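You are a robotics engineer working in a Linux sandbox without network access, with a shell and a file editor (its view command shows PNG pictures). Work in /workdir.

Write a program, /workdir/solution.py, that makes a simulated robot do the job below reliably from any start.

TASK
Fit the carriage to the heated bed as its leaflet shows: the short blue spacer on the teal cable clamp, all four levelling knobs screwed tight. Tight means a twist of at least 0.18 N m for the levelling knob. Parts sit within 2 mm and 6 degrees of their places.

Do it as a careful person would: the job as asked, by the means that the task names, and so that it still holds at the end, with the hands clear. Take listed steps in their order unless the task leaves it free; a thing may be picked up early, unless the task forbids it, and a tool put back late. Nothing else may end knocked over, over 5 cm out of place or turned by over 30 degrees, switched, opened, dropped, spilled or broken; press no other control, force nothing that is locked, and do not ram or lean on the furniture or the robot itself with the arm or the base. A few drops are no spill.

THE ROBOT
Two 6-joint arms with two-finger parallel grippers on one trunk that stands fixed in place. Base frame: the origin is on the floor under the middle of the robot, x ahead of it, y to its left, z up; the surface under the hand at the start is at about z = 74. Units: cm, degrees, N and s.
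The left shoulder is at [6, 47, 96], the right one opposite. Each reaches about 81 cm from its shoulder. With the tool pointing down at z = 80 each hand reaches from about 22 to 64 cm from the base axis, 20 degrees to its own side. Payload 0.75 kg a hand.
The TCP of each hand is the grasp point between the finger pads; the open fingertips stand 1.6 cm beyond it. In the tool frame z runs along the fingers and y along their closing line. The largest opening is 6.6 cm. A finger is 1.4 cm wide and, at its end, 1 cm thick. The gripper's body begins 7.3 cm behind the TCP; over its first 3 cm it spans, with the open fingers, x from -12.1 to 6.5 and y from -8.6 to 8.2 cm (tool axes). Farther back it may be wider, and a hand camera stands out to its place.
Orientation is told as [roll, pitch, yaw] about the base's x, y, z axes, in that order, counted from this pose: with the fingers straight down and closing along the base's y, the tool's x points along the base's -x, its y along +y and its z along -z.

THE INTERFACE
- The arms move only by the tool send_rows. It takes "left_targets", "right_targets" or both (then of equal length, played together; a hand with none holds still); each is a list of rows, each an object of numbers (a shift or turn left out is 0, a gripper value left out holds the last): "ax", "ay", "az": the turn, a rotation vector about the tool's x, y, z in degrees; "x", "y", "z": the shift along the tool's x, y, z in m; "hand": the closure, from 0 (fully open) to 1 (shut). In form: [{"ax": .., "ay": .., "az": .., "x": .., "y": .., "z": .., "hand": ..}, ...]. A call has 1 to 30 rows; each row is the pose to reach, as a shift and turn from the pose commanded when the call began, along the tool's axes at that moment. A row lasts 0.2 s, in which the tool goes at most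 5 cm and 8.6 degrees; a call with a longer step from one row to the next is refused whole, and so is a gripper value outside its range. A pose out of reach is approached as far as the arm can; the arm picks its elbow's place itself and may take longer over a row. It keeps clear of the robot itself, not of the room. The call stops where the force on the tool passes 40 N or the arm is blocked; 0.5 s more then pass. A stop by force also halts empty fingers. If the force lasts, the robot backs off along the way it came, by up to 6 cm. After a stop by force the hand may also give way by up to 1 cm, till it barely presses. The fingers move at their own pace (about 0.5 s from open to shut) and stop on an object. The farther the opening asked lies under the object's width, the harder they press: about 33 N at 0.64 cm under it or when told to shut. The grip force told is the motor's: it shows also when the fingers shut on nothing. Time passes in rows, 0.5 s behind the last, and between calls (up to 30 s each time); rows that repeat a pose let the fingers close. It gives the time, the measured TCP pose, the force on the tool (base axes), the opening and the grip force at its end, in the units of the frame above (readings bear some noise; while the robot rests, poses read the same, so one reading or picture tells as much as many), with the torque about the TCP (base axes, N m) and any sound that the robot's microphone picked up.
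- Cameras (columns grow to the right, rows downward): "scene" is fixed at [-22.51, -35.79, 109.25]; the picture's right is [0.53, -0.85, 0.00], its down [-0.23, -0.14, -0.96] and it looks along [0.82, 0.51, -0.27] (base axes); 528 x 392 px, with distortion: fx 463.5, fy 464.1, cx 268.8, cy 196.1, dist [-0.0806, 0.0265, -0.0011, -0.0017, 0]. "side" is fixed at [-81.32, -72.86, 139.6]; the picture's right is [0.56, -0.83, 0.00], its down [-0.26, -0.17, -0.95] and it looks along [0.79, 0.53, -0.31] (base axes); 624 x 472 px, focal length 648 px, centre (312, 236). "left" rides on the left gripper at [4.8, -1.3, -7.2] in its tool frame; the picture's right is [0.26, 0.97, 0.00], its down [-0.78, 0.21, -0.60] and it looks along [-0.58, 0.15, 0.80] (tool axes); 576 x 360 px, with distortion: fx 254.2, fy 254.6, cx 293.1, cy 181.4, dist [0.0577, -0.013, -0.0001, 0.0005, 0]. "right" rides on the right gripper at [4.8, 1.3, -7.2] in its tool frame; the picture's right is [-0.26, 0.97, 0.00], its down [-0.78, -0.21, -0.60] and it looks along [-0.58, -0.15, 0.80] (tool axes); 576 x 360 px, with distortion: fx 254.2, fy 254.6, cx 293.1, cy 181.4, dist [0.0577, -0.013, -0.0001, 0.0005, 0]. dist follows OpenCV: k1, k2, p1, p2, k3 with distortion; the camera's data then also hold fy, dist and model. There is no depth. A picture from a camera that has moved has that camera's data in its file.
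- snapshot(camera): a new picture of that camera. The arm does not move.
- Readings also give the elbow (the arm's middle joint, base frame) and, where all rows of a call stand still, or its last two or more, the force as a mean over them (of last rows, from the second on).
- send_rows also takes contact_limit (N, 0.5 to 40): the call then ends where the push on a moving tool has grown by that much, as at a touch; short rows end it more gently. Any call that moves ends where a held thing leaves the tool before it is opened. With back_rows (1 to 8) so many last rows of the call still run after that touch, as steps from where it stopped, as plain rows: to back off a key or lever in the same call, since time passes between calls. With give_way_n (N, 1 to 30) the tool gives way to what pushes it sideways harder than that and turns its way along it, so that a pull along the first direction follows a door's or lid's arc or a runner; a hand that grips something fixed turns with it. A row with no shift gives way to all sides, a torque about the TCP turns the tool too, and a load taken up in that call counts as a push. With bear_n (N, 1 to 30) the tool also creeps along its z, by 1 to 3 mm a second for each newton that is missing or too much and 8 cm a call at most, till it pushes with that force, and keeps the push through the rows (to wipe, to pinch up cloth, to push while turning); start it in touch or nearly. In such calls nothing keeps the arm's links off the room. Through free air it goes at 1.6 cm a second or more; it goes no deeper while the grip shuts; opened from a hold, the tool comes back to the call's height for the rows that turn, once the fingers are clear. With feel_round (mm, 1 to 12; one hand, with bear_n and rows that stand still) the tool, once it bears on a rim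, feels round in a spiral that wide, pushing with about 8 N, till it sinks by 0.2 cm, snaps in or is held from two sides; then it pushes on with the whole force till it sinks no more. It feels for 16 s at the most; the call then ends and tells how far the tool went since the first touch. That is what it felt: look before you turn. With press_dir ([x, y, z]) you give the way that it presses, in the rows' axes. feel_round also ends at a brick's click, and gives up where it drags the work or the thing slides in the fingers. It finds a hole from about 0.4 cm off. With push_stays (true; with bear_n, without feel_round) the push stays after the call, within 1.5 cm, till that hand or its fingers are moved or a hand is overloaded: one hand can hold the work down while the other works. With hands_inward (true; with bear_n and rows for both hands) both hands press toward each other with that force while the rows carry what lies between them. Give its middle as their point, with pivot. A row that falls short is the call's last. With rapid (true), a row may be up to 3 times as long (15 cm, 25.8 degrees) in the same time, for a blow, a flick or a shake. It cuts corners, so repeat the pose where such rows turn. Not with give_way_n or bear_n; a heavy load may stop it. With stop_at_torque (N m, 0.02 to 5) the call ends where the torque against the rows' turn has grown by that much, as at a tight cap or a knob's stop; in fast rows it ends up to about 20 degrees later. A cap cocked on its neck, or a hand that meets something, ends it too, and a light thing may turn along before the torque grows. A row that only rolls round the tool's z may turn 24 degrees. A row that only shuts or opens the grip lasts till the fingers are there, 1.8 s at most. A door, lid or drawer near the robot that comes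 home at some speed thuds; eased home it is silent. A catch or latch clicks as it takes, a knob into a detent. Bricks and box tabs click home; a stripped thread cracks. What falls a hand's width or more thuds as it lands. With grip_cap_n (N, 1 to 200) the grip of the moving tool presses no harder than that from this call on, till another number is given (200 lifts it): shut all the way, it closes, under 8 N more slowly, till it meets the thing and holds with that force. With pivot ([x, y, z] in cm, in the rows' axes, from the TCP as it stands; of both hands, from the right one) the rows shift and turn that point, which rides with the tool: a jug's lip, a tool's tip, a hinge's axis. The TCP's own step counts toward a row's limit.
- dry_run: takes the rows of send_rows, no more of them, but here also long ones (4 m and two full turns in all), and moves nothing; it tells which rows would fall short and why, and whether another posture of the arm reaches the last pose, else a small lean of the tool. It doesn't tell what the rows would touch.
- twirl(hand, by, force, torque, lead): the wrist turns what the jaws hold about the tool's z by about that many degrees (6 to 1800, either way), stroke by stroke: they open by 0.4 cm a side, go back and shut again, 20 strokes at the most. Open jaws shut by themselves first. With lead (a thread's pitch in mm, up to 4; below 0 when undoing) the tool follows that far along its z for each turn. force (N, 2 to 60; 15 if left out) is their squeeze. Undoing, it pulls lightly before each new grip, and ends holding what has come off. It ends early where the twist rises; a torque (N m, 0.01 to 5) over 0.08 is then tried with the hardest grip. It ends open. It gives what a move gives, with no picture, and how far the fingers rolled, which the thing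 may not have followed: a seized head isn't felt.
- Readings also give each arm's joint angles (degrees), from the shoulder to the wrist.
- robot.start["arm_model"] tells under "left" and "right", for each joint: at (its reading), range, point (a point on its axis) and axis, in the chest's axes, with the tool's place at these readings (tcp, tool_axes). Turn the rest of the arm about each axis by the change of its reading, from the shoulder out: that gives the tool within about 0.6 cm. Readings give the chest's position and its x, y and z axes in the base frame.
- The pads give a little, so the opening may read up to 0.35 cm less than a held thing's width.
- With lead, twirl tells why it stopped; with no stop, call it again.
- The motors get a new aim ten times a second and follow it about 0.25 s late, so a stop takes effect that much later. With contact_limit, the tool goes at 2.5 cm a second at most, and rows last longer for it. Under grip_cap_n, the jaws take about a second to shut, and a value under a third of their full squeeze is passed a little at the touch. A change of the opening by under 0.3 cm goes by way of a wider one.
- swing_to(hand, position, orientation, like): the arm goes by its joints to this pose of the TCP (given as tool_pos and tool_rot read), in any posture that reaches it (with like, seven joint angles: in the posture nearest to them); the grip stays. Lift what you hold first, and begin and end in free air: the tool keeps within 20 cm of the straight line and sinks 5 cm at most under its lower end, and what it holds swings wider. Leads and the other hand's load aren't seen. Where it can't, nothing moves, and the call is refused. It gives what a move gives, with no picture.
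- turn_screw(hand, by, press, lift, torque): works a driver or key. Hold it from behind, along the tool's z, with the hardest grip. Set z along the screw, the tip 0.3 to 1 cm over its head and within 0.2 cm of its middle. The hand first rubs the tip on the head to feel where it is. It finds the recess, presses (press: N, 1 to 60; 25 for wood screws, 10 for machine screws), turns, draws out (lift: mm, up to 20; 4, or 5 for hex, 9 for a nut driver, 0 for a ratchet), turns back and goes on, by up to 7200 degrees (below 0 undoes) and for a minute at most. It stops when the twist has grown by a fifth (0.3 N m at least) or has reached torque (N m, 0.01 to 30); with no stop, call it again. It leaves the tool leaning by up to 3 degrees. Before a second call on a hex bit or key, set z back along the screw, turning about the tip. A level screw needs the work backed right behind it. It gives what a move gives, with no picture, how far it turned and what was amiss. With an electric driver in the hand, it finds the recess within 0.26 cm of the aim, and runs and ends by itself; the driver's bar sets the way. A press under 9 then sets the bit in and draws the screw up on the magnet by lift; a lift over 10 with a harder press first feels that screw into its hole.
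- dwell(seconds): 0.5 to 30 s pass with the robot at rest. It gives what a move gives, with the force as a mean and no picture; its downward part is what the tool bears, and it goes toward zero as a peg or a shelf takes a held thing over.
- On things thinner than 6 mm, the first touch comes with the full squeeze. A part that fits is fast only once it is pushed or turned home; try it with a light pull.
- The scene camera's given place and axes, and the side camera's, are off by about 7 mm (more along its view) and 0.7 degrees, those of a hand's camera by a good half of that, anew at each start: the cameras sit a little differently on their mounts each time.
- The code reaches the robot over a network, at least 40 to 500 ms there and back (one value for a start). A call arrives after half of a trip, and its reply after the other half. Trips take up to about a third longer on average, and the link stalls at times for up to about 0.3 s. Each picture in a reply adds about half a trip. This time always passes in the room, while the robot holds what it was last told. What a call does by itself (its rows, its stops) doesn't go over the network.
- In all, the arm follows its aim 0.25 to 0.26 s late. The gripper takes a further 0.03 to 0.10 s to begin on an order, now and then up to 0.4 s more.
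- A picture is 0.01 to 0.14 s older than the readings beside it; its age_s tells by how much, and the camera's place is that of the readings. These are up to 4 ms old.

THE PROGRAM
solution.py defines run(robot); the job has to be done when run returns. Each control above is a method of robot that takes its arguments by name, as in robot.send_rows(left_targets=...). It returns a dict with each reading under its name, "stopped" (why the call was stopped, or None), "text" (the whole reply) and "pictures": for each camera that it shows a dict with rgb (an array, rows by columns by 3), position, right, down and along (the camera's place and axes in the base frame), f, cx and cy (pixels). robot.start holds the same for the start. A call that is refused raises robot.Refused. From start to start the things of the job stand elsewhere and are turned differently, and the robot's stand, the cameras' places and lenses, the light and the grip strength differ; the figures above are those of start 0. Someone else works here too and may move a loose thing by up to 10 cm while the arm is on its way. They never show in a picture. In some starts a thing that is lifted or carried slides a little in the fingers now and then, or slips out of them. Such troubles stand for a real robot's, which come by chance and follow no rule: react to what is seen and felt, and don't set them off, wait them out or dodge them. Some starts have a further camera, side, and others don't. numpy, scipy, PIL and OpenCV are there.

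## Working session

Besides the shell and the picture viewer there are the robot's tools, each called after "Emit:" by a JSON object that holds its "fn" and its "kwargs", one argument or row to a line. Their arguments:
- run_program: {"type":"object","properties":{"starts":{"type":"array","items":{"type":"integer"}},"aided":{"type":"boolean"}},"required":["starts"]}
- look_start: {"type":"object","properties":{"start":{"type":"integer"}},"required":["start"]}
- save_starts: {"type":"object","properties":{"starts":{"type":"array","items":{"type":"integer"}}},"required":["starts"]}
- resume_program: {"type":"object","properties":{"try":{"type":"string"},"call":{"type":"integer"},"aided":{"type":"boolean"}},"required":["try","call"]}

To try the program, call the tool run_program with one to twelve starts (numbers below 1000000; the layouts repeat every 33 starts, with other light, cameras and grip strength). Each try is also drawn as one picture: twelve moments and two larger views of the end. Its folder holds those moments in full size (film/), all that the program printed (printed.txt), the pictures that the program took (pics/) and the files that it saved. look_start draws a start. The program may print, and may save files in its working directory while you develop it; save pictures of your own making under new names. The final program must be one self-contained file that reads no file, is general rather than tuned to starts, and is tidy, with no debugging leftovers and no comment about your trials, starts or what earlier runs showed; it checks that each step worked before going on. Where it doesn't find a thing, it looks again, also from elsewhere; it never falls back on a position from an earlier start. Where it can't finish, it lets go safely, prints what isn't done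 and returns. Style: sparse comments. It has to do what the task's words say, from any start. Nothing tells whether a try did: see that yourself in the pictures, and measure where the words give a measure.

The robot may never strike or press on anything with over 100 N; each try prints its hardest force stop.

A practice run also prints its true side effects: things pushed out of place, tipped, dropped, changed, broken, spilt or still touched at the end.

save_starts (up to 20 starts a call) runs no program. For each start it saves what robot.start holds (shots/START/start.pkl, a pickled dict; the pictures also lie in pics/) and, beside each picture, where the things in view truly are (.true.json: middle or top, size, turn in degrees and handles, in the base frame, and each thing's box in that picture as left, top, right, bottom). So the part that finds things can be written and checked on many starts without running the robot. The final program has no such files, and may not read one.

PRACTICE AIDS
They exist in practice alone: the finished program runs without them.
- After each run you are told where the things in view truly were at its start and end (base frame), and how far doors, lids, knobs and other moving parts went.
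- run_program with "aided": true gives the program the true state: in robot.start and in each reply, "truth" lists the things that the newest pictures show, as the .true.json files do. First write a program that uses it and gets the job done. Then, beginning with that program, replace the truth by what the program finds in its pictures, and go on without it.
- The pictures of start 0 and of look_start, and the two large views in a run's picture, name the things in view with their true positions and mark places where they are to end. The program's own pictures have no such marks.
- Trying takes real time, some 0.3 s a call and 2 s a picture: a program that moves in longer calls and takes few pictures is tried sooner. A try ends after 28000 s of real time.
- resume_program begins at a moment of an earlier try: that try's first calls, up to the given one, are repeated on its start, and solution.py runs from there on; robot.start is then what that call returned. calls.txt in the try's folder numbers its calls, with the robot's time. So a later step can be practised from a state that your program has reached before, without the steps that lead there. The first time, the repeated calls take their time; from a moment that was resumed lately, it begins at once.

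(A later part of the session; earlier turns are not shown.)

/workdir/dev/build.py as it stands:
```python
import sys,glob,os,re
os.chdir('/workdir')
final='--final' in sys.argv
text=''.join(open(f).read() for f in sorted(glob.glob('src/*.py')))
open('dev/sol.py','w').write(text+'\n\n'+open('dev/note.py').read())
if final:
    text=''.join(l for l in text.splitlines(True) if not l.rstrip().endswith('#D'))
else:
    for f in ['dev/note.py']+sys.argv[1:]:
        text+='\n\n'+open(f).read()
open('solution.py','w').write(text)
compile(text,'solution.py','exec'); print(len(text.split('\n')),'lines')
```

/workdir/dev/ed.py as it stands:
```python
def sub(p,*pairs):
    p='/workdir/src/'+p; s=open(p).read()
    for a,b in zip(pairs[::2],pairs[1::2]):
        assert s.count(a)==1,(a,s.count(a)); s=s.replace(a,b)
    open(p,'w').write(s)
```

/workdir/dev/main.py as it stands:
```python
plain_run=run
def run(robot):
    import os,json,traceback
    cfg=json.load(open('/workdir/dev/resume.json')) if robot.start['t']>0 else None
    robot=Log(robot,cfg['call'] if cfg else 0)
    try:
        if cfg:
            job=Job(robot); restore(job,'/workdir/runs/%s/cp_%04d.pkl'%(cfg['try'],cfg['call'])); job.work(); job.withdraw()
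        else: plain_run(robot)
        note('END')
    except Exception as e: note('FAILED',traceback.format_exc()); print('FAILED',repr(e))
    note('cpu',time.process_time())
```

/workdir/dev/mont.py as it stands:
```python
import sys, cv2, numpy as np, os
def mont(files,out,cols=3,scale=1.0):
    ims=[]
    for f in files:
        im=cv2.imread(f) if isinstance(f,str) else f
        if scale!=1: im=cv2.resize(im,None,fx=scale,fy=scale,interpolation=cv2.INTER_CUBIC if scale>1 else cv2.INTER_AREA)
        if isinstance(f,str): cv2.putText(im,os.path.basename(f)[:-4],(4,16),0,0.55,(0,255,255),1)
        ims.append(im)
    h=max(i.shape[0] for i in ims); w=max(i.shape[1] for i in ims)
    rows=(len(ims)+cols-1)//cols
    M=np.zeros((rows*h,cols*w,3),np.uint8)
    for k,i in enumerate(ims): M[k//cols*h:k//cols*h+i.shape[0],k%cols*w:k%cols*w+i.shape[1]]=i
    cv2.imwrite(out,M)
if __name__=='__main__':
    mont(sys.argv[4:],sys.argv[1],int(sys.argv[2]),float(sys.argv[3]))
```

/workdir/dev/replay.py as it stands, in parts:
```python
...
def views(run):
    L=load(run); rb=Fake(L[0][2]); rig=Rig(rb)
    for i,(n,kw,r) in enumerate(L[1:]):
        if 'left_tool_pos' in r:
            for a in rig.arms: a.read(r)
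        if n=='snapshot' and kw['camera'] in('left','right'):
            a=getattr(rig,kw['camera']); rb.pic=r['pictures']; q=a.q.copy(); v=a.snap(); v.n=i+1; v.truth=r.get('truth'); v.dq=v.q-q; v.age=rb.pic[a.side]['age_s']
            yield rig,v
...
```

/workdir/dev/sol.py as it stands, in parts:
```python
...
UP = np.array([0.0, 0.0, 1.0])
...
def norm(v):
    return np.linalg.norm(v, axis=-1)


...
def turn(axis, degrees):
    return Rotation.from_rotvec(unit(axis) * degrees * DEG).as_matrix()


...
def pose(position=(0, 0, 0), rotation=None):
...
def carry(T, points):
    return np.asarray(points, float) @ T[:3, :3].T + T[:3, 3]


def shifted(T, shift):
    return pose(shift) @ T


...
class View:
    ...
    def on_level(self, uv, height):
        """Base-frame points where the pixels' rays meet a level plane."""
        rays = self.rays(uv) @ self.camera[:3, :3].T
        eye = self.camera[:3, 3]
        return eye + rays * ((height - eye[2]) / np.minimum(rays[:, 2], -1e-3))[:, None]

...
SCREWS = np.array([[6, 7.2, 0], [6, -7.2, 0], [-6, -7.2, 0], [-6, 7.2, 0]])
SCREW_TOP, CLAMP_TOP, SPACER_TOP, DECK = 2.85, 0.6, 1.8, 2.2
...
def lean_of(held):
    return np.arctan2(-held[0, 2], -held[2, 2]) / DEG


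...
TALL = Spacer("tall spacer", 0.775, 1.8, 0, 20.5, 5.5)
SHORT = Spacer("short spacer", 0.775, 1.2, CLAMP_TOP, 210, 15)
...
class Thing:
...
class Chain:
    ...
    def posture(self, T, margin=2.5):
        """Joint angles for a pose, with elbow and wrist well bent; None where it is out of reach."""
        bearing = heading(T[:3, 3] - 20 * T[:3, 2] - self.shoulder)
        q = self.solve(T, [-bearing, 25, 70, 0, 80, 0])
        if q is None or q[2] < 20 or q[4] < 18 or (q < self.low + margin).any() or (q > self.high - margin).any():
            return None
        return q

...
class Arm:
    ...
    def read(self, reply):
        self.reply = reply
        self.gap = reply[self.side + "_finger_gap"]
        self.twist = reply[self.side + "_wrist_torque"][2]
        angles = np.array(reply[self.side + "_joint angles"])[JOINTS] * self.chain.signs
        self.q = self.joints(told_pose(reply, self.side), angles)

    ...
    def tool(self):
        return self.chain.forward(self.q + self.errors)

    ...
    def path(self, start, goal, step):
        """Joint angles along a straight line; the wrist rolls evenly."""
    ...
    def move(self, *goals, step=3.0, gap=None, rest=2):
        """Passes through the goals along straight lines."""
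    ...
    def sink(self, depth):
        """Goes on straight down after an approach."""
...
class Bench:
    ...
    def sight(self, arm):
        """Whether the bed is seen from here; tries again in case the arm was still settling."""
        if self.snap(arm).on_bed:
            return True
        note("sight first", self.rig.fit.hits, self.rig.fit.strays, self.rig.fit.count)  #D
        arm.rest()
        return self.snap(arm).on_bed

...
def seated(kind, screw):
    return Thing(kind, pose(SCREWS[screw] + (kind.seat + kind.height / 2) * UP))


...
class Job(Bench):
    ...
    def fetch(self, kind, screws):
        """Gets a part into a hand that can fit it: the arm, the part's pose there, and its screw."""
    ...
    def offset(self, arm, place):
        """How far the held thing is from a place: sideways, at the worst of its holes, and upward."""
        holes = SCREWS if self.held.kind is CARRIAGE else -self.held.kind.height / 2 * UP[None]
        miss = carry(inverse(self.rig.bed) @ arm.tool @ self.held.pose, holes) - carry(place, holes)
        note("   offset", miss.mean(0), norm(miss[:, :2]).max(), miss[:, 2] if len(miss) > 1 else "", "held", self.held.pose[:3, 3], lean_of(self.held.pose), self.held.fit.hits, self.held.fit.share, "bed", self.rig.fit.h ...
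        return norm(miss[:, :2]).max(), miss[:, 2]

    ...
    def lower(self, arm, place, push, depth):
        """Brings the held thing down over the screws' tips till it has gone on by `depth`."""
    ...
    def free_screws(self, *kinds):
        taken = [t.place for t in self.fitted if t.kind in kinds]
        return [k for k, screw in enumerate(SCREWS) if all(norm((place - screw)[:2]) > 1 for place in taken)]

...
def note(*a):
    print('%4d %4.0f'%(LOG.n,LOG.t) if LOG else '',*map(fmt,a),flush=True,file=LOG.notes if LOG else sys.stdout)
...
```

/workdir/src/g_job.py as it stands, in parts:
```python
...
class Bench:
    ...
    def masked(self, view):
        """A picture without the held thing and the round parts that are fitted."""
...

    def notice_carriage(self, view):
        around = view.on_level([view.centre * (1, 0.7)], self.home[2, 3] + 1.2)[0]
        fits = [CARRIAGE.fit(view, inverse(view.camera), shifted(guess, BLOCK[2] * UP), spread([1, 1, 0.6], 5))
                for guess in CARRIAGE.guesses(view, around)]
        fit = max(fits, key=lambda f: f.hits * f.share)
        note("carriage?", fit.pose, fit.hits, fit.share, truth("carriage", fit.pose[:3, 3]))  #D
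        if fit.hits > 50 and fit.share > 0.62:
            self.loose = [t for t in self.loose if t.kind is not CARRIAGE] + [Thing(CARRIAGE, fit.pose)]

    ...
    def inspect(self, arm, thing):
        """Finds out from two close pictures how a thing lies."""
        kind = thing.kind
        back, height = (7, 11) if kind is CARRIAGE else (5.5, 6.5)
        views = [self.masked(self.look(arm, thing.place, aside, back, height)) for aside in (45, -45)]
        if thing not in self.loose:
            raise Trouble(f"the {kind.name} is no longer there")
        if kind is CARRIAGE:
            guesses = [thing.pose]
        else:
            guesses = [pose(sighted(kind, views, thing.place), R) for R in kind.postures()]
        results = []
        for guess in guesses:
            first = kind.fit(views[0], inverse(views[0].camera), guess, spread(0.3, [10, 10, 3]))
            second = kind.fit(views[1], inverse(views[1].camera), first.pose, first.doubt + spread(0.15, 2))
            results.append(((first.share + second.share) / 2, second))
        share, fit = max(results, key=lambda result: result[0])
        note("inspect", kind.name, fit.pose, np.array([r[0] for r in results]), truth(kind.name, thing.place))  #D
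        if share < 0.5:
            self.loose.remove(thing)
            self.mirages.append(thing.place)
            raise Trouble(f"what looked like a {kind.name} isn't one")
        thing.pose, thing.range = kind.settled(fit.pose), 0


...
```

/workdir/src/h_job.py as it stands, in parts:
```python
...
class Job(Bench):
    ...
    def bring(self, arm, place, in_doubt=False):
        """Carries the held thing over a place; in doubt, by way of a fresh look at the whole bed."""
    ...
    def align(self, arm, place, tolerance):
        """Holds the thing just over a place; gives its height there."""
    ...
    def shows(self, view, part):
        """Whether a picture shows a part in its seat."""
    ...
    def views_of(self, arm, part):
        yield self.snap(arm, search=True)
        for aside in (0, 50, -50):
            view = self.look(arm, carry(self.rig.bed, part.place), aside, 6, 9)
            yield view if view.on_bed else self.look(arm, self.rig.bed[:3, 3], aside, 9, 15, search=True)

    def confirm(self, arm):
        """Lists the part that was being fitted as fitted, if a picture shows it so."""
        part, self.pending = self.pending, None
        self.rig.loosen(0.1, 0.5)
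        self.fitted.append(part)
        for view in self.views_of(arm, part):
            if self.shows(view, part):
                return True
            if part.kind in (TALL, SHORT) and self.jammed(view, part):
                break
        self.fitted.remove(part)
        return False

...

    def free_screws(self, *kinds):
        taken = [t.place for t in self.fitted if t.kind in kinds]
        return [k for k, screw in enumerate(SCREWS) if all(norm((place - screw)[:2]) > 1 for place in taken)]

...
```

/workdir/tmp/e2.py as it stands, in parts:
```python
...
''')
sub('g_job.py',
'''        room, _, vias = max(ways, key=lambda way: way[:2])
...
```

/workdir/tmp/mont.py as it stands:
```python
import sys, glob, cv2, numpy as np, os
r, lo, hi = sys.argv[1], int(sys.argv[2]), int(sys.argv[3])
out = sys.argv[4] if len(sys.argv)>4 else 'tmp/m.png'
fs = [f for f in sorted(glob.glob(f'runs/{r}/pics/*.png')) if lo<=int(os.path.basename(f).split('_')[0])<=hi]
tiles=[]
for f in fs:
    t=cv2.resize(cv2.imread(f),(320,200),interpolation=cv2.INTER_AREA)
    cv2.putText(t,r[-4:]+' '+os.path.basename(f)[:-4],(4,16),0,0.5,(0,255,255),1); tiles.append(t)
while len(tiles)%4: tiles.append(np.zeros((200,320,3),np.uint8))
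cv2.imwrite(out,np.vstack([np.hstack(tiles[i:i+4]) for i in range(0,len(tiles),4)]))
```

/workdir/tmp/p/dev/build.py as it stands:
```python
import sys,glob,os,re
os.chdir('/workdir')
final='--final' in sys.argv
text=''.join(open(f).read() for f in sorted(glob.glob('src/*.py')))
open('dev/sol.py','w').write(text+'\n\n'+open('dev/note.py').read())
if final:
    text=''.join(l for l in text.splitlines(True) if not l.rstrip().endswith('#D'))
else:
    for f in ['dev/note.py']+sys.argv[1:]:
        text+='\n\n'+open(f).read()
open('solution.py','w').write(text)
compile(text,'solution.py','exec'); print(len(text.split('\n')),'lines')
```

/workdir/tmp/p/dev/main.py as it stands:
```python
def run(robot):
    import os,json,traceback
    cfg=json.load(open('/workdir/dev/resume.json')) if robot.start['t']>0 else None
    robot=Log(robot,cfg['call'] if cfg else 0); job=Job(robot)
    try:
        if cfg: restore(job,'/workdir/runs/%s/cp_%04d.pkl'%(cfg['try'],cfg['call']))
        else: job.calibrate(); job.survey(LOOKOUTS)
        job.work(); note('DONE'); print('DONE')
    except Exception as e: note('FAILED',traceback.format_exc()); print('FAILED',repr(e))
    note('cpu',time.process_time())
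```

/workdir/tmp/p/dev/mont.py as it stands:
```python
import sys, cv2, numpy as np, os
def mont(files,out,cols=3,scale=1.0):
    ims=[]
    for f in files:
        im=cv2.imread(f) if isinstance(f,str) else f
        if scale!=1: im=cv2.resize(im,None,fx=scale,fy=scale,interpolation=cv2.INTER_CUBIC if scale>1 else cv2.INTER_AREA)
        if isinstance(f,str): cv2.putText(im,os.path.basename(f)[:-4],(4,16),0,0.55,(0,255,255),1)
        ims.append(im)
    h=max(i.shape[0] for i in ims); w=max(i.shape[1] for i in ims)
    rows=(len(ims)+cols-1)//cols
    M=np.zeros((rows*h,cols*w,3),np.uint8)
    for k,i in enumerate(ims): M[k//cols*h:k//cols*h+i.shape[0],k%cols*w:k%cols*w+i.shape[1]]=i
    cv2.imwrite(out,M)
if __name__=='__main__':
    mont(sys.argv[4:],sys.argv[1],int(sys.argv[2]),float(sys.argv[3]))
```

```bash
cd /workdir; grep JAM runs/049_start3021/notes.txt | cut -c1-200; cat > dev/jam.py <<'E'
plain_fit=Job.fit_spacer
DONE=set()
def fit_spacer(job,kind):
    key=len(job.fitted)
    if key in DONE: return plain_fit(job,kind)
    DONE.add(key)
    screws = [k for k in job.free_screws(TALL, SHORT) if (k == 0) == (kind is SHORT)]
    arm, place, screw = job.fetch(kind, screws)
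    job.pending = seated(kind, screw)
    job.lower(arm, place, 0.55, 0.25)
    for _ in range(2):
        up=job.offset(arm,place)[1].max()
        if up<-0.55: arm.move(shifted(arm.tool,(-0.45-up)*UP),step=0.2); job.sight(arm)
    tip=carry(job.rig.bed,SCREWS[screw]+(SCREW_TOP-0.22)*UP)
    sign=-1 if lean_of(job.held.pose)>0 else 1
    for s in (sign,-sign):
        goal=pose(tip)@pose(rotation=turn(arm.tool[:3,1],13*s))@pose(-tip)@arm.tool
        if arm.chain.posture(goal) is not None: arm.move(goal,step=0.6); break
    job.sight(arm); job.offset(arm,place); note('INJECT tilt')
Job.fit_spacer=fit_spacer
Job.to_do=(lambda plain: lambda job:[k for k in plain(job) if k in (TALL,SHORT)])(Job.to_do)
Job.check_over=lambda job:None
E
python3 dev/build.py dev/jam.py dev/main.py
```

```text
  32  186 JAM {'name': 'tall spacer', 'centre': [40.5, 7.7, 76.2], 'size': [1.6, 1.6, 1.8], 'yaw': 169.0, 'tilt': 0, 'foot_top_z': [75.3, 77.1]}
2161 lines
```

Emit:
{"fn": "run_program", "kwargs": {
  "starts": [3021,3009,3028],
  "aided": true
}}

```text
start 3021: the program ran to its end; ended at 480 s after 265 calls; force stops 0; side effects: none; picture: runs/050_start3021/film.png
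truly, at the start (base frame, cm): tall spacer middle [52.5, 29.7, 75.7], turned -167.0 degrees; tall spacer middle [66.2, 27.1, 74.9], turned -129.0 degrees; tall spacer middle [30.9, 24.3, 74.9], turned 71.0 degrees; short spacer middle [40.6, 21.4, 75.4], turned -66.0 degrees; bed carriage middle [45.8, -29.5, 76.4], turned 32.0 degrees; levelling knob middle [34.9, 16.8, 75.5], turned 27.0 degrees; levelling knob middle [47.2, 31.1, 75.5], turned 177.0 degrees; levelling knob middle [46.8, 19.8, 75.5], turned 39.0 degrees; levelling knob middle [60.4, 5.7, 75.5], turned -126.0 degrees; heated bed middle [46.9, 0.5, 76.5], turned -90.0 degrees; heated bed kit board middle [49.0, 0.5, 74.9], turned -90.0 degrees
truly, at the end (base frame, cm): tall spacer middle [40.3, -7.2, 78.4], turned 48.0 degrees; tall spacer middle [66.2, 27.1, 74.9], turned -129.0 degrees; tall spacer middle [40.2, 8.0, 76.2], turned 0.0 degrees; short spacer middle [40.6, 21.4, 75.4], turned -66.0 degrees; bed carriage middle [45.8, -29.5, 76.4], turned 32.0 degrees; levelling knob middle [34.9, 16.8, 75.5], turned 27.0 degrees; levelling knob middle [47.2, 31.1, 75.5], turned 177.0 degrees; levelling knob middle [46.8, 19.8, 75.5], turned 39.0 degrees; levelling knob middle [60.4, 5.7, 75.5], turned -126.0 degrees; heated bed middle [46.6, 0.8, 76.5], turned -90.0 degrees
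Trying again: a tall spacer isn't in its place.
Trying again: a tall spacer isn't in its place.
Trying again: the tall spacer is no longer there.
Trying again: the tall spacer is no longer there.
Trying again: the tall spacer is no longer there.
Trying again: the tall spacer is no longer there.
Trying again: the tall spacer is no longer there.
Trying again: the tall spacer is no longer there.
Trying again: the tall spacer is no longer there.
Trying again: the tall spacer is no longer there.
Trying again: the tall spacer is no longer there.
Trying again: the tall spacer is no longer there.
Stopped: the tall spacer is no longer there.
Not fitted: tall spacer, tall spacer, short spacer.

start 3009: the program ran to its end; ended at 380 s after 177 calls; force stops 0; side effects: none; picture: runs/050_start3009/film.png
truly, at the start (base frame, cm): tall spacer middle [41.1, 23.7, 75.7], turned 60.0 degrees; tall spacer middle [36.6, 27.4, 75.7], turned 8.0 degrees; tall spacer middle [29.2, 7.6, 75.7], turned -162.0 degrees; short spacer middle [39.2, 35.7, 75.4], turned 83.0 degrees; bed carriage middle [50.8, -22.7, 76.6], turned 6.0 degrees; levelling knob middle [56.4, 5.2, 75.5], turned 70.0 degrees; levelling knob middle [58.6, 18.2, 75.5], turned -150.0 degrees; levelling knob middle [43.0, 30.7, 75.5], turned -23.0 degrees; levelling knob middle [60.8, 26.6, 75.2], turned -5.0 degrees; heated bed middle [41.9, 5.5, 76.5], turned -90.0 degrees; heated bed kit board middle [44.0, 5.5, 74.9], turned -90.0 degrees
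truly, at the end (base frame, cm): tall spacer middle [35.5, -1.2, 76.2], turned -153.0 degrees; tall spacer middle [47.4, -1.4, 76.2], turned -103.0 degrees; tall spacer middle [35.6, 13.1, 76.2], turned 30.0 degrees; short spacer middle [47.6, 13.0, 76.5], turned -119.0 degrees; bed carriage middle [50.8, -22.7, 76.6], turned 6.0 degrees; levelling knob middle [56.4, 5.2, 75.5], turned 70.0 degrees; levelling knob middle [58.6, 18.2, 75.5], turned -150.0 degrees; levelling knob middle [43.0, 30.7, 75.5], turned -23.0 degrees; levelling knob middle [60.8, 26.6, 75.2], turned -5.0 degrees; heated bed middle [41.9, 5.9, 76.5], turned -91.0 degrees; heated bed kit board middle [44.0, 5.5, 74.9], turned -90.0 degrees
The carriage is fitted and all four knobs are tight.

start 3028: the program ran to its end; ended at 307 s after 167 calls; force stops 0; side effects: none; picture: runs/050_start3028/film.png
truly, at the start (base frame, cm): tall spacer middle [38.2, 14.5, 75.7], turned -139.0 degrees; tall spacer middle [57.3, 12.6, 75.7], turned -72.0 degrees; tall spacer middle [44.7, 26.8, 75.7], turned -25.0 degrees; short spacer middle [43.7, 33.7, 75.4], turned 70.0 degrees; bed carriage middle [38.5, -22.2, 76.9], turned -113.0 degrees; levelling knob middle [27.3, 17.8, 75.2], turned 129.0 degrees; levelling knob middle [35.3, 23.6, 75.5], turned 59.0 degrees; levelling knob middle [53.6, 32.8, 75.5], turned -57.0 degrees; levelling knob middle [56.5, 1.5, 75.5], turned -26.0 degrees; heated bed middle [41.9, 0.5, 76.5], turned -90.0 degrees; heated bed kit board middle [44.0, 0.5, 74.9], turned -90.0 degrees
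truly, at the end (base frame, cm): tall spacer middle [35.5, 7.7, 76.2], turned 58.0 degrees; tall spacer middle [35.5, -6.6, 76.2], turned -120.0 degrees; tall spacer middle [47.5, -6.8, 76.2], turned 55.0 degrees; short spacer middle [47.5, 7.6, 76.5], turned -8.0 degrees; bed carriage middle [38.5, -22.2, 76.9], turned -113.0 degrees; levelling knob middle [27.3, 17.8, 75.2], turned 129.0 degrees; levelling knob middle [35.3, 23.6, 75.5], turned 59.0 degrees; levelling knob middle [53.6, 32.8, 75.5], turned -57.0 degrees; levelling knob middle [56.5, 1.5, 75.5], turned -26.0 degrees; heated bed middle [41.9, 0.5, 76.5], turned -90.0 degrees; heated bed kit board middle [44.0, 0.5, 74.9], turned -90.0 degrees
Trying again: the short spacer is no longer there.
The carriage is fitted and all four knobs are tight.
```

```bash
cd /workdir; grep -n -v "wider\|loose\|cal " runs/050_start3021/notes.txt | sed -n 8,70p | cut -c1-230; grep -h "TROUBLE" -B4 runs/050_start3028/notes.txt | cut -c1-230
```

```text
28:  54   94 inspect tall spacer <[30.6  24.41 74.91] z[-0.01  0.02  1.  ] y0> [0.93 0.43 0.52 0.31 0.38 0.42 0.55] TRUE [30.9, 24.3, 74.9] y71 t0
29:  54   94 plan tall spacer 1.49 left <[0.39 0.   1.  ] z[ 0.  0. -1.] y165>
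30:  57  102 hover tall spacer [-0.08  0.05  0.19] 69 0.99 lean -0.00 left
31:  58  106 at [-0.01  0.02 -0.04] F[1.5, -1.3, 3.5] T[0.19, 0.19, -0.1] gap3.08 
32:  61  109 picked <[0.4  0.   1.04] z[-0.  0. -1.] y180> <[0.31 0.01 1.08] z[ 0.01  0.   -1.  ] y180> 26 0.84 F[-1.4, 0.6, -7.3] T[-0.19, -0.21, -0.01] gap1.51 
33:  61  109 destination 1.49 <[-6.    7.2   3.75] z[0. 0. 1.] y80> 3
34:  66  121    offset [-0.05 -0.02  0.43] 0.06  held [0.3  0.03 1.15] 0.19 26 0.84 bed 139 0.98 F [ 1.1 -0.7  2.9] TRUE [40.5, 7.6, 79.5] y166 t1 TRUE [46.9, 0.5, 76.5] y-90 t0
35:  68  123    offset [-0.04  0.04 -0.44] 0.06  held [0.19 0.05 1.37] 1.26 25 0.81 bed 133 1.00 F [ 1.8  0.9 10.5] TRUE [40.5, 7.6, 78.9] y166 t1 TRUE [46.9, 0.5, 76.5] y-90 t0
36:  68  123    offset [-0.04  0.04 -0.44] 0.06  held [0.19 0.05 1.37] 1.26 25 0.81 bed 133 1.00 F [ 1.8  0.9 10.5] TRUE [40.5, 7.6, 78.9] y166 t1 TRUE [46.9, 0.5, 76.5] y-90 t0
37:  68  123    offset [-0.04  0.04 -0.44] 0.06  held [0.19 0.05 1.37] 1.26 25 0.81 bed 133 1.00 F [ 1.8  0.9 10.5] TRUE [40.5, 7.6, 78.9] y166 t1 TRUE [46.9, 0.5, 76.5] y-90 t0
38:  70  127    offset [-0.07  0.07 -0.46] 0.10  held [0.28 0.02 1.18] 0.55 26 0.84 bed 127 0.98 F [-9.6 12.9  2.3] TRUE [40.4, 7.5, 78.6] y166 t14 TRUE [46.9, 0.5, 76.5] y-90 t0
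39:  70  127 INJECT tilt
40:  74  131 confirm True tall spacer [ 0.01  0.   -0.01] 0.07 6 0.09 TRUE [40.5, 7.5, 78.4] y166 t15 TRUE [46.9, 0.5, 76.5] y-90 t0
41:  74  131 jammed? [-0.08 -0.24 -0.03 13.45 -3.91 -0.  ] 61 0.87
42:  74  131 TROUBLE a tall spacer isn't in its place
43:  80  143 CHECKPOINT tall spacer
44:  85  153 inspect tall spacer <[40.34  7.71 78.54] z[-0.08 -0.24  0.97] y-1> [0.89 0.45 0.45 0.32 0.51 0.45 0.44] TRUE [40.5, 7.5, 78.4] y166 t15
45:  85  153 plan tall spacer 1.49 left <[0.39 0.   1.  ] z[ 0.  0. -1.] y60>
46:  88  159 hover tall spacer [0.05 0.19 0.45] 54 0.77 lean -0.00 left
47:  89  164 at [-0.01 -0.05  0.05] F[0.2, 0.0, 3.5] T[0.28, 0.13, -0.09] gap3.19 
48:  92  167 picked <[0.4  0.   0.95] z[ 0.  0. -1.] y180> <[0.35 0.02 1.28] z[-0.08  0.   -1.  ] y180> 24 0.75 F[-1.1, 0.7, -6.2] T[-0.19, -0.23, 0.0] gap1.48 
49:  92  167 destination 1.52 <[-6.    7.2   3.75] z[0. 0. 1.] y80> 3
50:  98  182    offset [0.05 0.01 0.27] 0.05  held [0.27 0.02 1.43] 10.93 26 0.76 bed 133 0.93 F [ 2.9 -2.2  3.2] TRUE [40.4, 8.1, 79.3] y1 t7 TRUE [46.6, 0.8, 76.5] y-90 t0
51: 100  184    offset [ 0.06 -0.05  0.02] 0.07  held [0.41 0.   1.23] 3.82 25 0.76 bed 129 0.93 F [ 0.9 -2.3 16.2] TRUE [40.4, 8.1, 78.9] y1 t7 TRUE [46.6, 0.8, 76.5] y-90 t0
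52: 101  188 STOPPED F[2.2, -2.8, 0.8] T[0.26, 0.07, 0.03] gap1.47 ['the left tool went since the first touch: [-0.12, -0.05, -1.17]', 'stopped in row 3 (left hand): it sank and bears again, or is held from two sides; the commande
53: 102  188    offset [-0.1  -0.16 -1.35] 0.19  held [0.2  0.01 1.48] 22.54 23 0.72 bed 114 0.93 F [ 2.2 -2.8  0.8] TRUE [40.2, 8.1, 77.7] y1 t7 TRUE [46.6, 0.8, 76.5] y-90 t0
54: 102  188    offset [-0.1  -0.16 -1.35] 0.19  held [0.2  0.01 1.48] 22.54 23 0.72 bed 114 0.93 F [ 2.2 -2.8  0.8] TRUE [40.2, 8.1, 77.7] y1 t7 TRUE [46.6, 0.8, 76.5] y-90 t0
55: 104  190    offset [-0.08 -0.07 -1.34] 0.10  held [0.29 0.02 1.42] 9.88 26 0.76 bed 115 0.94 F [ 1.8 -2.9  1.3] TRUE [40.2, 8.1, 77.7] y1 t7 TRUE [46.6, 0.8, 76.5] y-90 t0
56: 105  192 reset [-0.01 -0.04  0.02  0.    0.02 -0.01] F[-0.6, 1.0, 5.0] T[0.11, 0.05, 0.01] gap1.47 
57: 109  195 confirm True tall spacer [-0.03 -0.05  0.25] 0.43 59 0.84 TRUE [40.3, 8.1, 76.2] y-1 t0 TRUE [46.6, 0.8, 76.5] y-90 t0
58: 109  195 CHECKPOINT tall spacer
59: 114  206 inspect tall spacer <[52.31 29.93 75.85] z[-0.01 -0.    1.  ] y-0> [0.94 0.41 0.41 0.39 0.37 0.44 0.34] TRUE [52.5, 29.7, 75.7] y-167 t0
60: 114  206 plan tall spacer 6.48 left <[0.39 0.   1.22] z[ 0.44  0.   -0.9 ] y104>
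61: 117  212 hover tall spacer [-0.01  0.04  0.09] 48 0.92 lean -26.00 left
62: 118  216 at [ 0.09 -0.07  0.  ] F[-5.9, 2.3, 6.5] T[0.08, 0.15, 0.09] gap3.16 
63: 121  219 picked <[0.29 0.   1.21] z[ 0.44  0.   -0.9 ] y180> <[0.44 0.02 1.08] z[ 0.44  0.   -0.9 ] y180> 21 0.78 F[5.0, -3.3, -4.8] T[-0.11, -0.25, -0.09] gap1.50 
64: 121  219 destination 4.78 <[-6.   -7.2   3.75] z[0. 0. 1.] y160> 2
65: 127  232    offset [-0.04  0.06  0.33] 0.07  held [ 0.33 -0.    1.31] -27.58 22 0.79 bed 165 0.96 F [ 0.8 -2.1  2.8] TRUE [40.2, -6.3, 79.5] y68 t0 TRUE [46.6, 0.8, 76.5] y-90 t0
66: 129  234    offset [-0.06  0.02 -0.14] 0.06  held [0.37 0.01 1.23] -27.29 22 0.79 bed 157 0.96 F [-4.9 10.1  5.1] TRUE [40.2, -6.3, 78.9] y68 t0 TRUE [46.6, 0.8, 76.5] y-90 t0
67: 130  241 STOPPED F[-1.1, 3.8, 0.1] T[-0.25, -0.04, -0.08] gap1.50 ['the left tool went since the first touch: [0.02, -0.03, -2.7]', 'stopped in row 3 (left hand): it sank and bears again, or is held from two sides; the command
68: 131  241    offset [-0.08  0.01 -2.69] 0.08  held [ 0.42 -0.01  1.06] -28.81 15 0.56 bed 99 0.93 F [-1.1  3.8  0.1] TRUE [40.2, -6.3, 76.2] y68 t0 TRUE [46.6, 0.8, 76.5] y-90 t0
69: 131  241    offset [-0.08  0.01 -2.69] 0.08  held [ 0.42 -0.01  1.06] -28.81 15 0.56 bed 99 0.93 F [-1.1  3.8  0.1] TRUE [40.2, -6.3, 76.2] y68 t0 TRUE [46.6, 0.8, 76.5] y-90 t0
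70: 133  244    offset [ 0.04 -0.18  0.23] 0.19  held [ 0.42 -0.01  1.12] -27.39 24 0.89 bed 155 0.96 F [-1.3  2.  -4.9] TRUE [40.3, -6.6, 79.2] y68 t1 TRUE [46.6, 0.8, 76.5] y-90 t0
71: 135  248    offset [ 0.17 -0.4   1.14] 0.44  held [ 0.4  -0.01  1.16] -27.63 25 0.89 bed 185 0.97 F [  6.3 -13.5  -4.4] TRUE [40.2, -6.7, 80.1] y68 t14 TRUE [46.6, 0.8, 76.5] y-90 t0
72: 135  248 INJECT tilt
73: 136  250 reset [-0.02 -0.31  0.04 -0.35  0.    0.12] F[0.1, -1.8, 2.3] T[-0.05, 0.07, 0.0] gap1.50 
74: 140  253 confirm True tall spacer [ 0.14 -0.58  0.13] 2.61 17 0.24 TRUE [40.3, -7.2, 78.4] y48 t59 TRUE [46.6, 0.8, 76.5] y-90 t0
75: 140  253 jammed? [-0.05 -0.25 -0.03  7.22 -3.67  0.04] 26 0.37
76: 143  262 confirm True tall spacer [ 0.   -0.26  0.16] 0.34 4 0.06 TRUE [40.3, -7.2, 78.4] y48 t59 TRUE [46.6, 0.8, 76.5] y-90 t0
77: 143  262 jammed? [ -0.25  -0.35   0.17   6.82 -13.48   0.56] 33 0.47
78: 145  266 confirm True tall spacer [ 0.01  0.07 -0.  ] 0.09 1 0.01 TRUE [40.3, -7.2, 78.4] y48 t59 TRUE [46.6, 0.8, 76.5] y-90 t0
79: 145  266 jammed? [ -0.23  -0.68   0.05  24.19 -22.79   1.2 ] 49 0.70
80: 148  272 confirm True tall spacer [0. 0. 0.] 0.00 0 0.00 TRUE [40.3, -7.2, 78.4] y48 t59 TRUE [46.6, 0.8, 76.5] y-90 t0
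81: 148  272 jammed? [ 0.05 -0.24  0.28  1.62  5.74 -0.12] 41 0.59
82: 148  272 TROUBLE a tall spacer isn't in its place
83: 153  280 CHECKPOINT tall spacer
85: 159  293 TROUBLE the tall spacer is no longer there
86: 165  302 CHECKPOINT tall spacer
87: 170  313 TROUBLE the tall spacer is no longer there
88: 175  319 CHECKPOINT tall spacer
89: 180  328 TROUBLE the tall spacer is no longer there
90: 186  338 CHECKPOINT tall spacer
91: 191  348 TROUBLE the tall spacer is no longer there
 122  224    offset [ 0.02 -0.05 -0.45] 0.05  held [0.32 0.   1.23] 33.96 19 1.00 bed 67 0.96 F [ 1.7 -0.5  3.5] TRUE [47.4, -6.6, 78.6] y49 t2 TRUE [41.9, 0.5, 76.5] y-90 t0
 122  224 INJECT tilt
 126  228 confirm True tall spacer [ 0.07 -0.02  0.09] 0.93 51 0.73 TRUE [47.5, -6.7, 76.2] y55 t0 TRUE [41.9, 0.5, 76.5] y-90 t0
 126  228 CHECKPOINT short spacer
 132  242 TROUBLE the short spacer is no longer there
```

```bash
cd /workdir; grep -n snapshot runs/050_start3028/calls.txt | awk -F'[: ]' '{printf "%s ",$2}'; echo; ls runs/050_start3028/pics/*.png | xargs -n1 basename | tail -n +5 | tr '\n' ' '; sed -n '/CHECKPOINT short/,$p' runs/050_start3028/notes.txt | grep -v "wider" | cut -c1-200 | head -30; python3 tmp/mont.py 050_start3028 155 185 tmp/m1.png
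```

```text
5 7 9 11 13 15 17 20 22 24 26 28 30 32 34 36 38 41 43 45 47 49 51 54 57 61 65 67 69 71 75 77 80 83 87 90 92 94 96 100 103 106 109 114 117 119 121 122 126 129 132 137 139 142 146 150 153 155 157 159 163 
006_left.png 008_left.png 011_left.png 013_left.png 016_left.png 018_left.png 021_left.png 025_right.png 027_right.png 030_right.png 032_right.png 035_right.png 037_right.png 040_right.png 042_right.png 045_right.png 047_right.png 051_left.png 053_left.png 056_left.png 058_left.png 061_left.png 063_left.png 067_left.png 071_left.png 076_left.png 081_left.png 084_left.png 086_left.png 088_left.png 093_left.png 096_left.png 099_left.png 103_left.png 108_left.png 112_left.png 114_left.png 116_left.png 119_left.png 123_left.png 127_left.png 130_left.png 134_left.png 140_left.png 143_left.png 146_left.png 148_left.png 149_left.png 153_left.png 157_left.png 160_left.png 166_left.png 168_left.png 171_left.png 176_left.png 181_left.png 184_left.png 186_left.png 188_left.png 191_left.png 195_left.png  126  228 CHECKPOINT short spacer
 132  242 TROUBLE the short spacer is no longer there
 137  249 CHECKPOINT short spacer
 142  260 inspect short spacer <[48.42 30.94 75.2 ] z[ 0.02 -0.02  1.  ] y0> [0.98 0.77 0.75 0.7  0.74 0.77 0.74] TRUE [48.3, 30.5, 75.4] y71 t0
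 142  260 plan short spacer 1.78 left <[0.39 0.   1.38] z[-0.17  0.   -0.98] y-90>
 146  273 hover short spacer [-0.04 -0.03  0.06] 56 0.90 lean 10.00 left
 147  277 at [ 0.03 -0.02 -0.06] F[0.4, -0.3, 3.9] T[0.08, 0.26, 0.03] gap3.17 
 150  280 picked <[0.36 0.   1.44] z[-0.17  0.   -0.99] y180> <[0.29 0.01 1.5 ] z[-0.13  0.   -0.99] y180> 28 0.90 F[-1.5, 1.0, -4.8] T[-0.06, -0.28, -0.03] gap1.46 
 150  280 destination 1.66 <[6.   7.2  3.45] z[0. 0. 1.] y10> 0
 155  290    offset [0.1  0.   0.36] 0.10  held [0.16 0.05 1.81] 12.03 26 0.81 bed 112 0.92 F [ 1.2 -2.2  2.6] TRUE [47.4, 7.6, 79.4] y-9 t0 TRUE [41.9, 0.5, 76.5] y-90 t0
 157  293    offset [ 0.24  0.04 -0.58] 0.25  held [0.08 0.06 2.01] 14.43 29 0.91 bed 108 0.90 F [ 2.2 -1.   9.5] TRUE [47.5, 7.6, 78.6] y-9 t0 TRUE [41.9, 0.5, 76.5] y-90 t0
 157  293    offset [ 0.24  0.04 -0.58] 0.25  held [0.08 0.06 2.01] 14.43 29 0.91 bed 108 0.90 F [ 2.2 -1.   9.5] TRUE [47.5, 7.6, 78.6] y-9 t0 TRUE [41.9, 0.5, 76.5] y-90 t0
 159  296    offset [ 0.05  0.02 -2.27] 0.05  held [0.08 0.01 2.13] 34.25 11 0.58 bed 89 0.85 F [-0.4  1.9  3.4] TRUE [47.5, 7.7, 77.0] y-9 t1 TRUE [41.9, 0.5, 76.5] y-90 t0
 163  300 confirm True short spacer [-0.04 -0.04  0.12] 0.66 37 0.60 TRUE [47.5, 7.6, 76.5] y-8 t0 TRUE [41.9, 0.5, 76.5] y-90 t0
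 167  307 END
 167  307 cpu 15.85
```

View /workdir/tmp/m1.png

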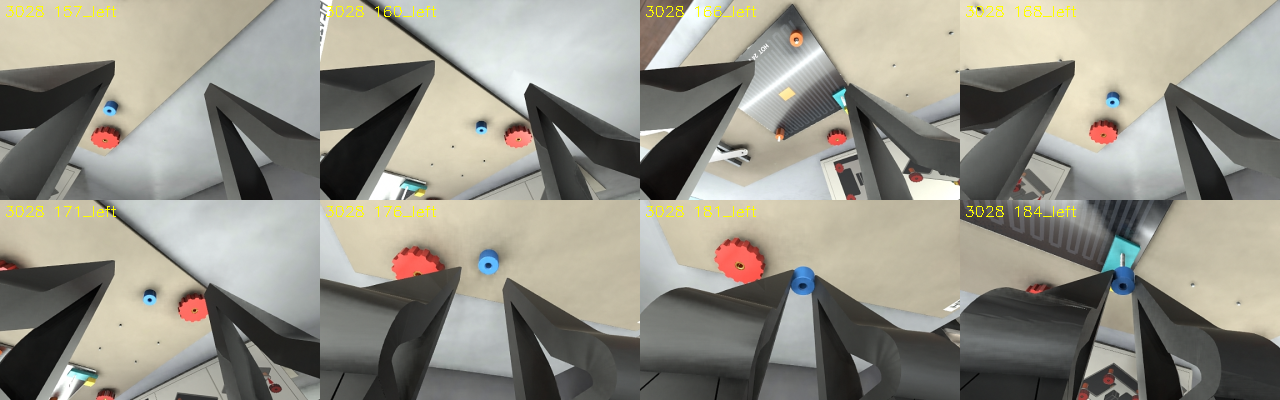

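```bash
cd /workdir; python3 - <<'E'
import sys,re; sys.path.insert(0,'dev')
from ed import sub
s=open('src/h_job.py').read()
a=s.index('        for view in self.views_of(arm, part):\n            if self.shows'); b=s.index('    def free_screws')
s=s[:a]+'''        views = []
        for view in self.views_of(arm, part):
            if self.shows(view, part):
                return True
            views.append(view)
        self.fitted.remove(part)
        self.notice_stuck(part.kind, views)
        return False

'''+s[b:]
open('src/h_job.py','w').write(s)
sub('g_job.py','''    def notice_carriage(self, view):''','''    def notice_stuck(self, kind, views):
        """Lists a spacer that two pictures show stuck on a screw's tip, as the next to be picked."""
        for tip in carry(self.rig.bed, SCREWS + (SCREW_TOP + 0.3) * UP) if kind in (TALL, SHORT) else []:
            spots = [p for view in views for p in kind.spots(self.masked(view), lambda uv: view.on_level(uv, tip[2]))]
            near = [p for p in spots if norm(p - tip) < 1.2]
            if len(near) > 1:
                note("STUCK", np.array(near) - tip)  #D
                stuck = Thing(kind, pose(np.mean(near, 0)))
                stuck.range, stuck.tries = 0, -1
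                self.loose = [t for t in self.loose if t.kind is not kind or norm(t.place - tip) > 8] + [stuck]

    def notice_carriage(self, view):''','''        if thing not in self.loose:
''','''        if thing not in self.loose:
            self.notice_stuck(kind, views)
''')
s=open('dev/jam.py').read()
a=s.index("    job.lower(arm"); b=s.index("    tip=carry")
s=s[:a]+'''    job.bring(arm,place); up=job.align(arm,place,0.1)
    want=(-0.42,0.1,-0.42,-0.3)[key]
    for _ in range(4):
        if up-want>0.08: arm.sink(up-want); job.sight(arm); up=job.offset(arm,place)[1].max()
'''+s[b:]
open('dev/jam.py','w').write(s)
E
python3 dev/build.py dev/jam.py dev/main.py
```

```text
2163 lines
```

Emit:
{"fn": "run_program", "kwargs": {
  "starts": [3021,5017,5026,5044],
  "aided": true
}}

```text
start 3021: the program ran to its end; ended at 518 s after 273 calls; force stops 0; side effects: none; picture: runs/051_start3021/film.png
truly, at the start (base frame, cm): tall spacer middle [52.5, 29.7, 75.7], turned -167.0 degrees; tall spacer middle [66.2, 27.1, 74.9], turned -129.0 degrees; tall spacer middle [30.9, 24.3, 74.9], turned 71.0 degrees; short spacer middle [40.6, 21.4, 75.4], turned -66.0 degrees; bed carriage middle [45.8, -29.5, 76.4], turned 32.0 degrees; levelling knob middle [34.9, 16.8, 75.5], turned 27.0 degrees; levelling knob middle [47.2, 31.1, 75.5], turned 177.0 degrees; levelling knob middle [46.8, 19.8, 75.5], turned 39.0 degrees; levelling knob middle [60.4, 5.7, 75.5], turned -126.0 degrees; heated bed middle [46.9, 0.5, 76.5], turned -90.0 degrees; heated bed kit board middle [49.0, 0.5, 74.9], turned -90.0 degrees
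truly, at the end (base frame, cm): tall spacer middle [40.1, -6.5, 76.2], turned 128.0 degrees; tall spacer middle [52.1, -6.5, 76.2], turned 29.0 degrees; tall spacer middle [40.0, 7.9, 76.2], turned -35.0 degrees; short spacer middle [52.1, 7.9, 76.5], turned -141.0 degrees; bed carriage middle [45.8, -29.5, 76.4], turned 32.0 degrees; levelling knob middle [34.9, 16.8, 75.5], turned 27.0 degrees; levelling knob middle [47.2, 31.1, 75.5], turned 177.0 degrees; levelling knob middle [54.4, 22.8, 75.5], turned 37.0 degrees; levelling knob middle [60.4, 5.7, 75.5], turned -126.0 degrees; heated bed middle [46.5, 0.7, 76.5], turned -90.0 degrees; heated bed kit board middle [49.0, 0.5, 74.9], turned -90.0 degrees
Trying again: a tall spacer isn't in its place.
Trying again: a tall spacer isn't in its place.
The carriage is fitted and all four knobs are tight.

start 5017: the program ran to its end; ended at 451 s after 241 calls; force stops 0; side effects: none; picture: runs/051_start5017/film.png
truly, at the start (base frame, cm): tall spacer middle [26.1, 26.7, 74.8], turned -89.0 degrees; tall spacer middle [53.7, -2.4, 75.7], turned -128.0 degrees; tall spacer middle [57.1, -5.4, 75.7], turned -86.0 degrees; short spacer middle [50.6, 23.9, 75.4], turned -66.0 degrees; bed carriage middle [42.6, -30.8, 76.3], turned 157.0 degrees; levelling knob middle [40.7, 17.6, 75.5], turned -63.0 degrees; levelling knob middle [42.8, 30.6, 75.5], turned 179.0 degrees; levelling knob middle [27.0, 17.7, 74.9], turned -167.0 degrees; levelling knob middle [58.4, 5.6, 75.5], turned 16.0 degrees; heated bed middle [41.9, 0.5, 76.5], turned -90.0 degrees; heated bed kit board middle [44.0, 0.5, 74.9], turned -90.0 degrees; heated bed leaflet middle [77.0, 8.6, 87.3], turned -85.0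 degrees
truly, at the end (base frame, cm): tall spacer middle [35.3, 7.8, 76.2], turned 97.0 degrees; tall spacer middle [35.5, -6.7, 76.2], turned 56.0 degrees; tall spacer middle [47.4, -6.5, 76.2], turned -93.0 degrees; short spacer middle [47.3, 7.9, 76.5], turned -153.0 degrees; bed carriage middle [42.6, -30.8, 76.3], turned 157.0 degrees; levelling knob middle [40.7, 17.6, 75.5], turned -63.0 degrees; levelling knob middle [42.8, 30.6, 75.5], turned 179.0 degrees; levelling knob middle [27.0, 17.7, 74.9], turned -167.0 degrees; levelling knob middle [58.4, 5.6, 75.5], turned 16.0 degrees; heated bed middle [41.8, 0.6, 76.5], turned -89.0 degrees; heated bed kit board middle [44.0, 0.5, 74.9], turned -90.0 degrees
Trying again: a tall spacer isn't in its place.
Trying again: the tall spacer is no longer there.
The carriage is fitted and all four knobs are tight.

start 5026: the program ran to its end; ended at 409 s after 226 calls; force stops 0; side effects: none; picture: runs/051_start5026/film.png
truly, at the start (base frame, cm): tall spacer middle [33.1, 40.2, 75.7], turned 145.0 degrees; tall spacer middle [26.7, 42.4, 74.8], turned 88.0 degrees; tall spacer middle [41.0, 27.7, 75.7], turned -110.0 degrees; short spacer middle [26.2, 29.2, 74.6], turned -118.0 degrees; bed carriage middle [50.8, -13.1, 76.9], turned -14.0 degrees; levelling knob middle [41.7, 41.4, 75.5], turned -152.0 degrees; levelling knob middle [46.8, 25.7, 75.5], turned -145.0 degrees; levelling knob middle [55.3, 17.5, 75.5], turned 112.0 degrees; levelling knob middle [48.3, 39.6, 75.5], turned 171.0 degrees; heated bed middle [41.9, 10.5, 76.5], turned -90.0 degrees; heated bed kit board middle [44.0, 10.5, 74.9], turned -90.0 degrees
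truly, at the end (base frame, cm): tall spacer middle [35.3, 18.0, 76.2], turned 177.0 degrees; tall spacer middle [47.2, 3.5, 76.2], turned -94.0 degrees; tall spacer middle [35.1, 3.6, 76.2], turned -151.0 degrees; short spacer middle [47.3, 17.9, 76.5], turned -94.0 degrees; bed carriage middle [50.8, -13.1, 76.9], turned -14.0 degrees; levelling knob middle [41.7, 41.4, 75.5], turned -152.0 degrees; levelling knob middle [46.8, 25.7, 75.5], turned -145.0 degrees; levelling knob middle [55.3, 17.5, 75.5], turned 112.0 degrees; levelling knob middle [48.3, 39.6, 75.5], turned 171.0 degrees; heated bed middle [41.6, 10.7, 76.5], turned -91.0 degrees; heated bed kit board middle [44.0, 10.5, 74.9], turned -90.0 degrees
Trying again: a tall spacer isn't in its place.
The carriage is fitted and all four knobs are tight.

start 5044: the program ran to its end; ended at 408 s after 211 calls; force stops 0; side effects: none; picture: runs/051_start5044/film.png
truly, at the start (base frame, cm): tall spacer middle [35.9, 32.6, 75.7], turned -68.0 degrees; tall spacer middle [30.6, 14.7, 75.7], turned 163.0 degrees; tall spacer middle [34.0, 15.8, 75.7], turned 127.0 degrees; short spacer middle [29.9, 22.3, 75.4], turned 0.0 degrees; bed carriage middle [45.7, -29.8, 76.4], turned 104.0 degrees; levelling knob middle [55.3, 30.4, 75.5], turned -99.0 degrees; levelling knob middle [59.1, 10.8, 75.5], turned 121.0 degrees; levelling knob middle [58.9, 0.2, 75.5], turned 120.0 degrees; levelling knob middle [45.9, 23.7, 75.5], turned -11.0 degrees; heated bed middle [41.9, 0.5, 76.5], turned -90.0 degrees; heated bed kit board middle [44.0, 0.5, 74.9], turned -90.0 degrees
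truly, at the end (base frame, cm): tall spacer middle [47.3, -6.7, 76.2], turned -86.0 degrees; tall spacer middle [35.5, 7.9, 76.2], turned 0.0 degrees; tall spacer middle [35.3, -6.6, 76.2], turned 167.0 degrees; short spacer middle [47.4, 7.7, 76.5], turned -46.0 degrees; bed carriage middle [45.7, -29.8, 76.4], turned 104.0 degrees; levelling knob middle [55.3, 30.4, 75.5], turned -99.0 degrees; levelling knob middle [59.1, 10.8, 75.5], turned 121.0 degrees; levelling knob middle [58.9, 0.2, 75.5], turned 120.0 degrees; levelling knob middle [45.9, 23.7, 75.5], turned -11.0 degrees; heated bed middle [41.8, 0.6, 76.5], turned -91.0 degrees; heated bed kit board middle [44.0, 0.5, 74.9], turned -90.0 degrees
The carriage is fitted and all four knobs are tight.
```

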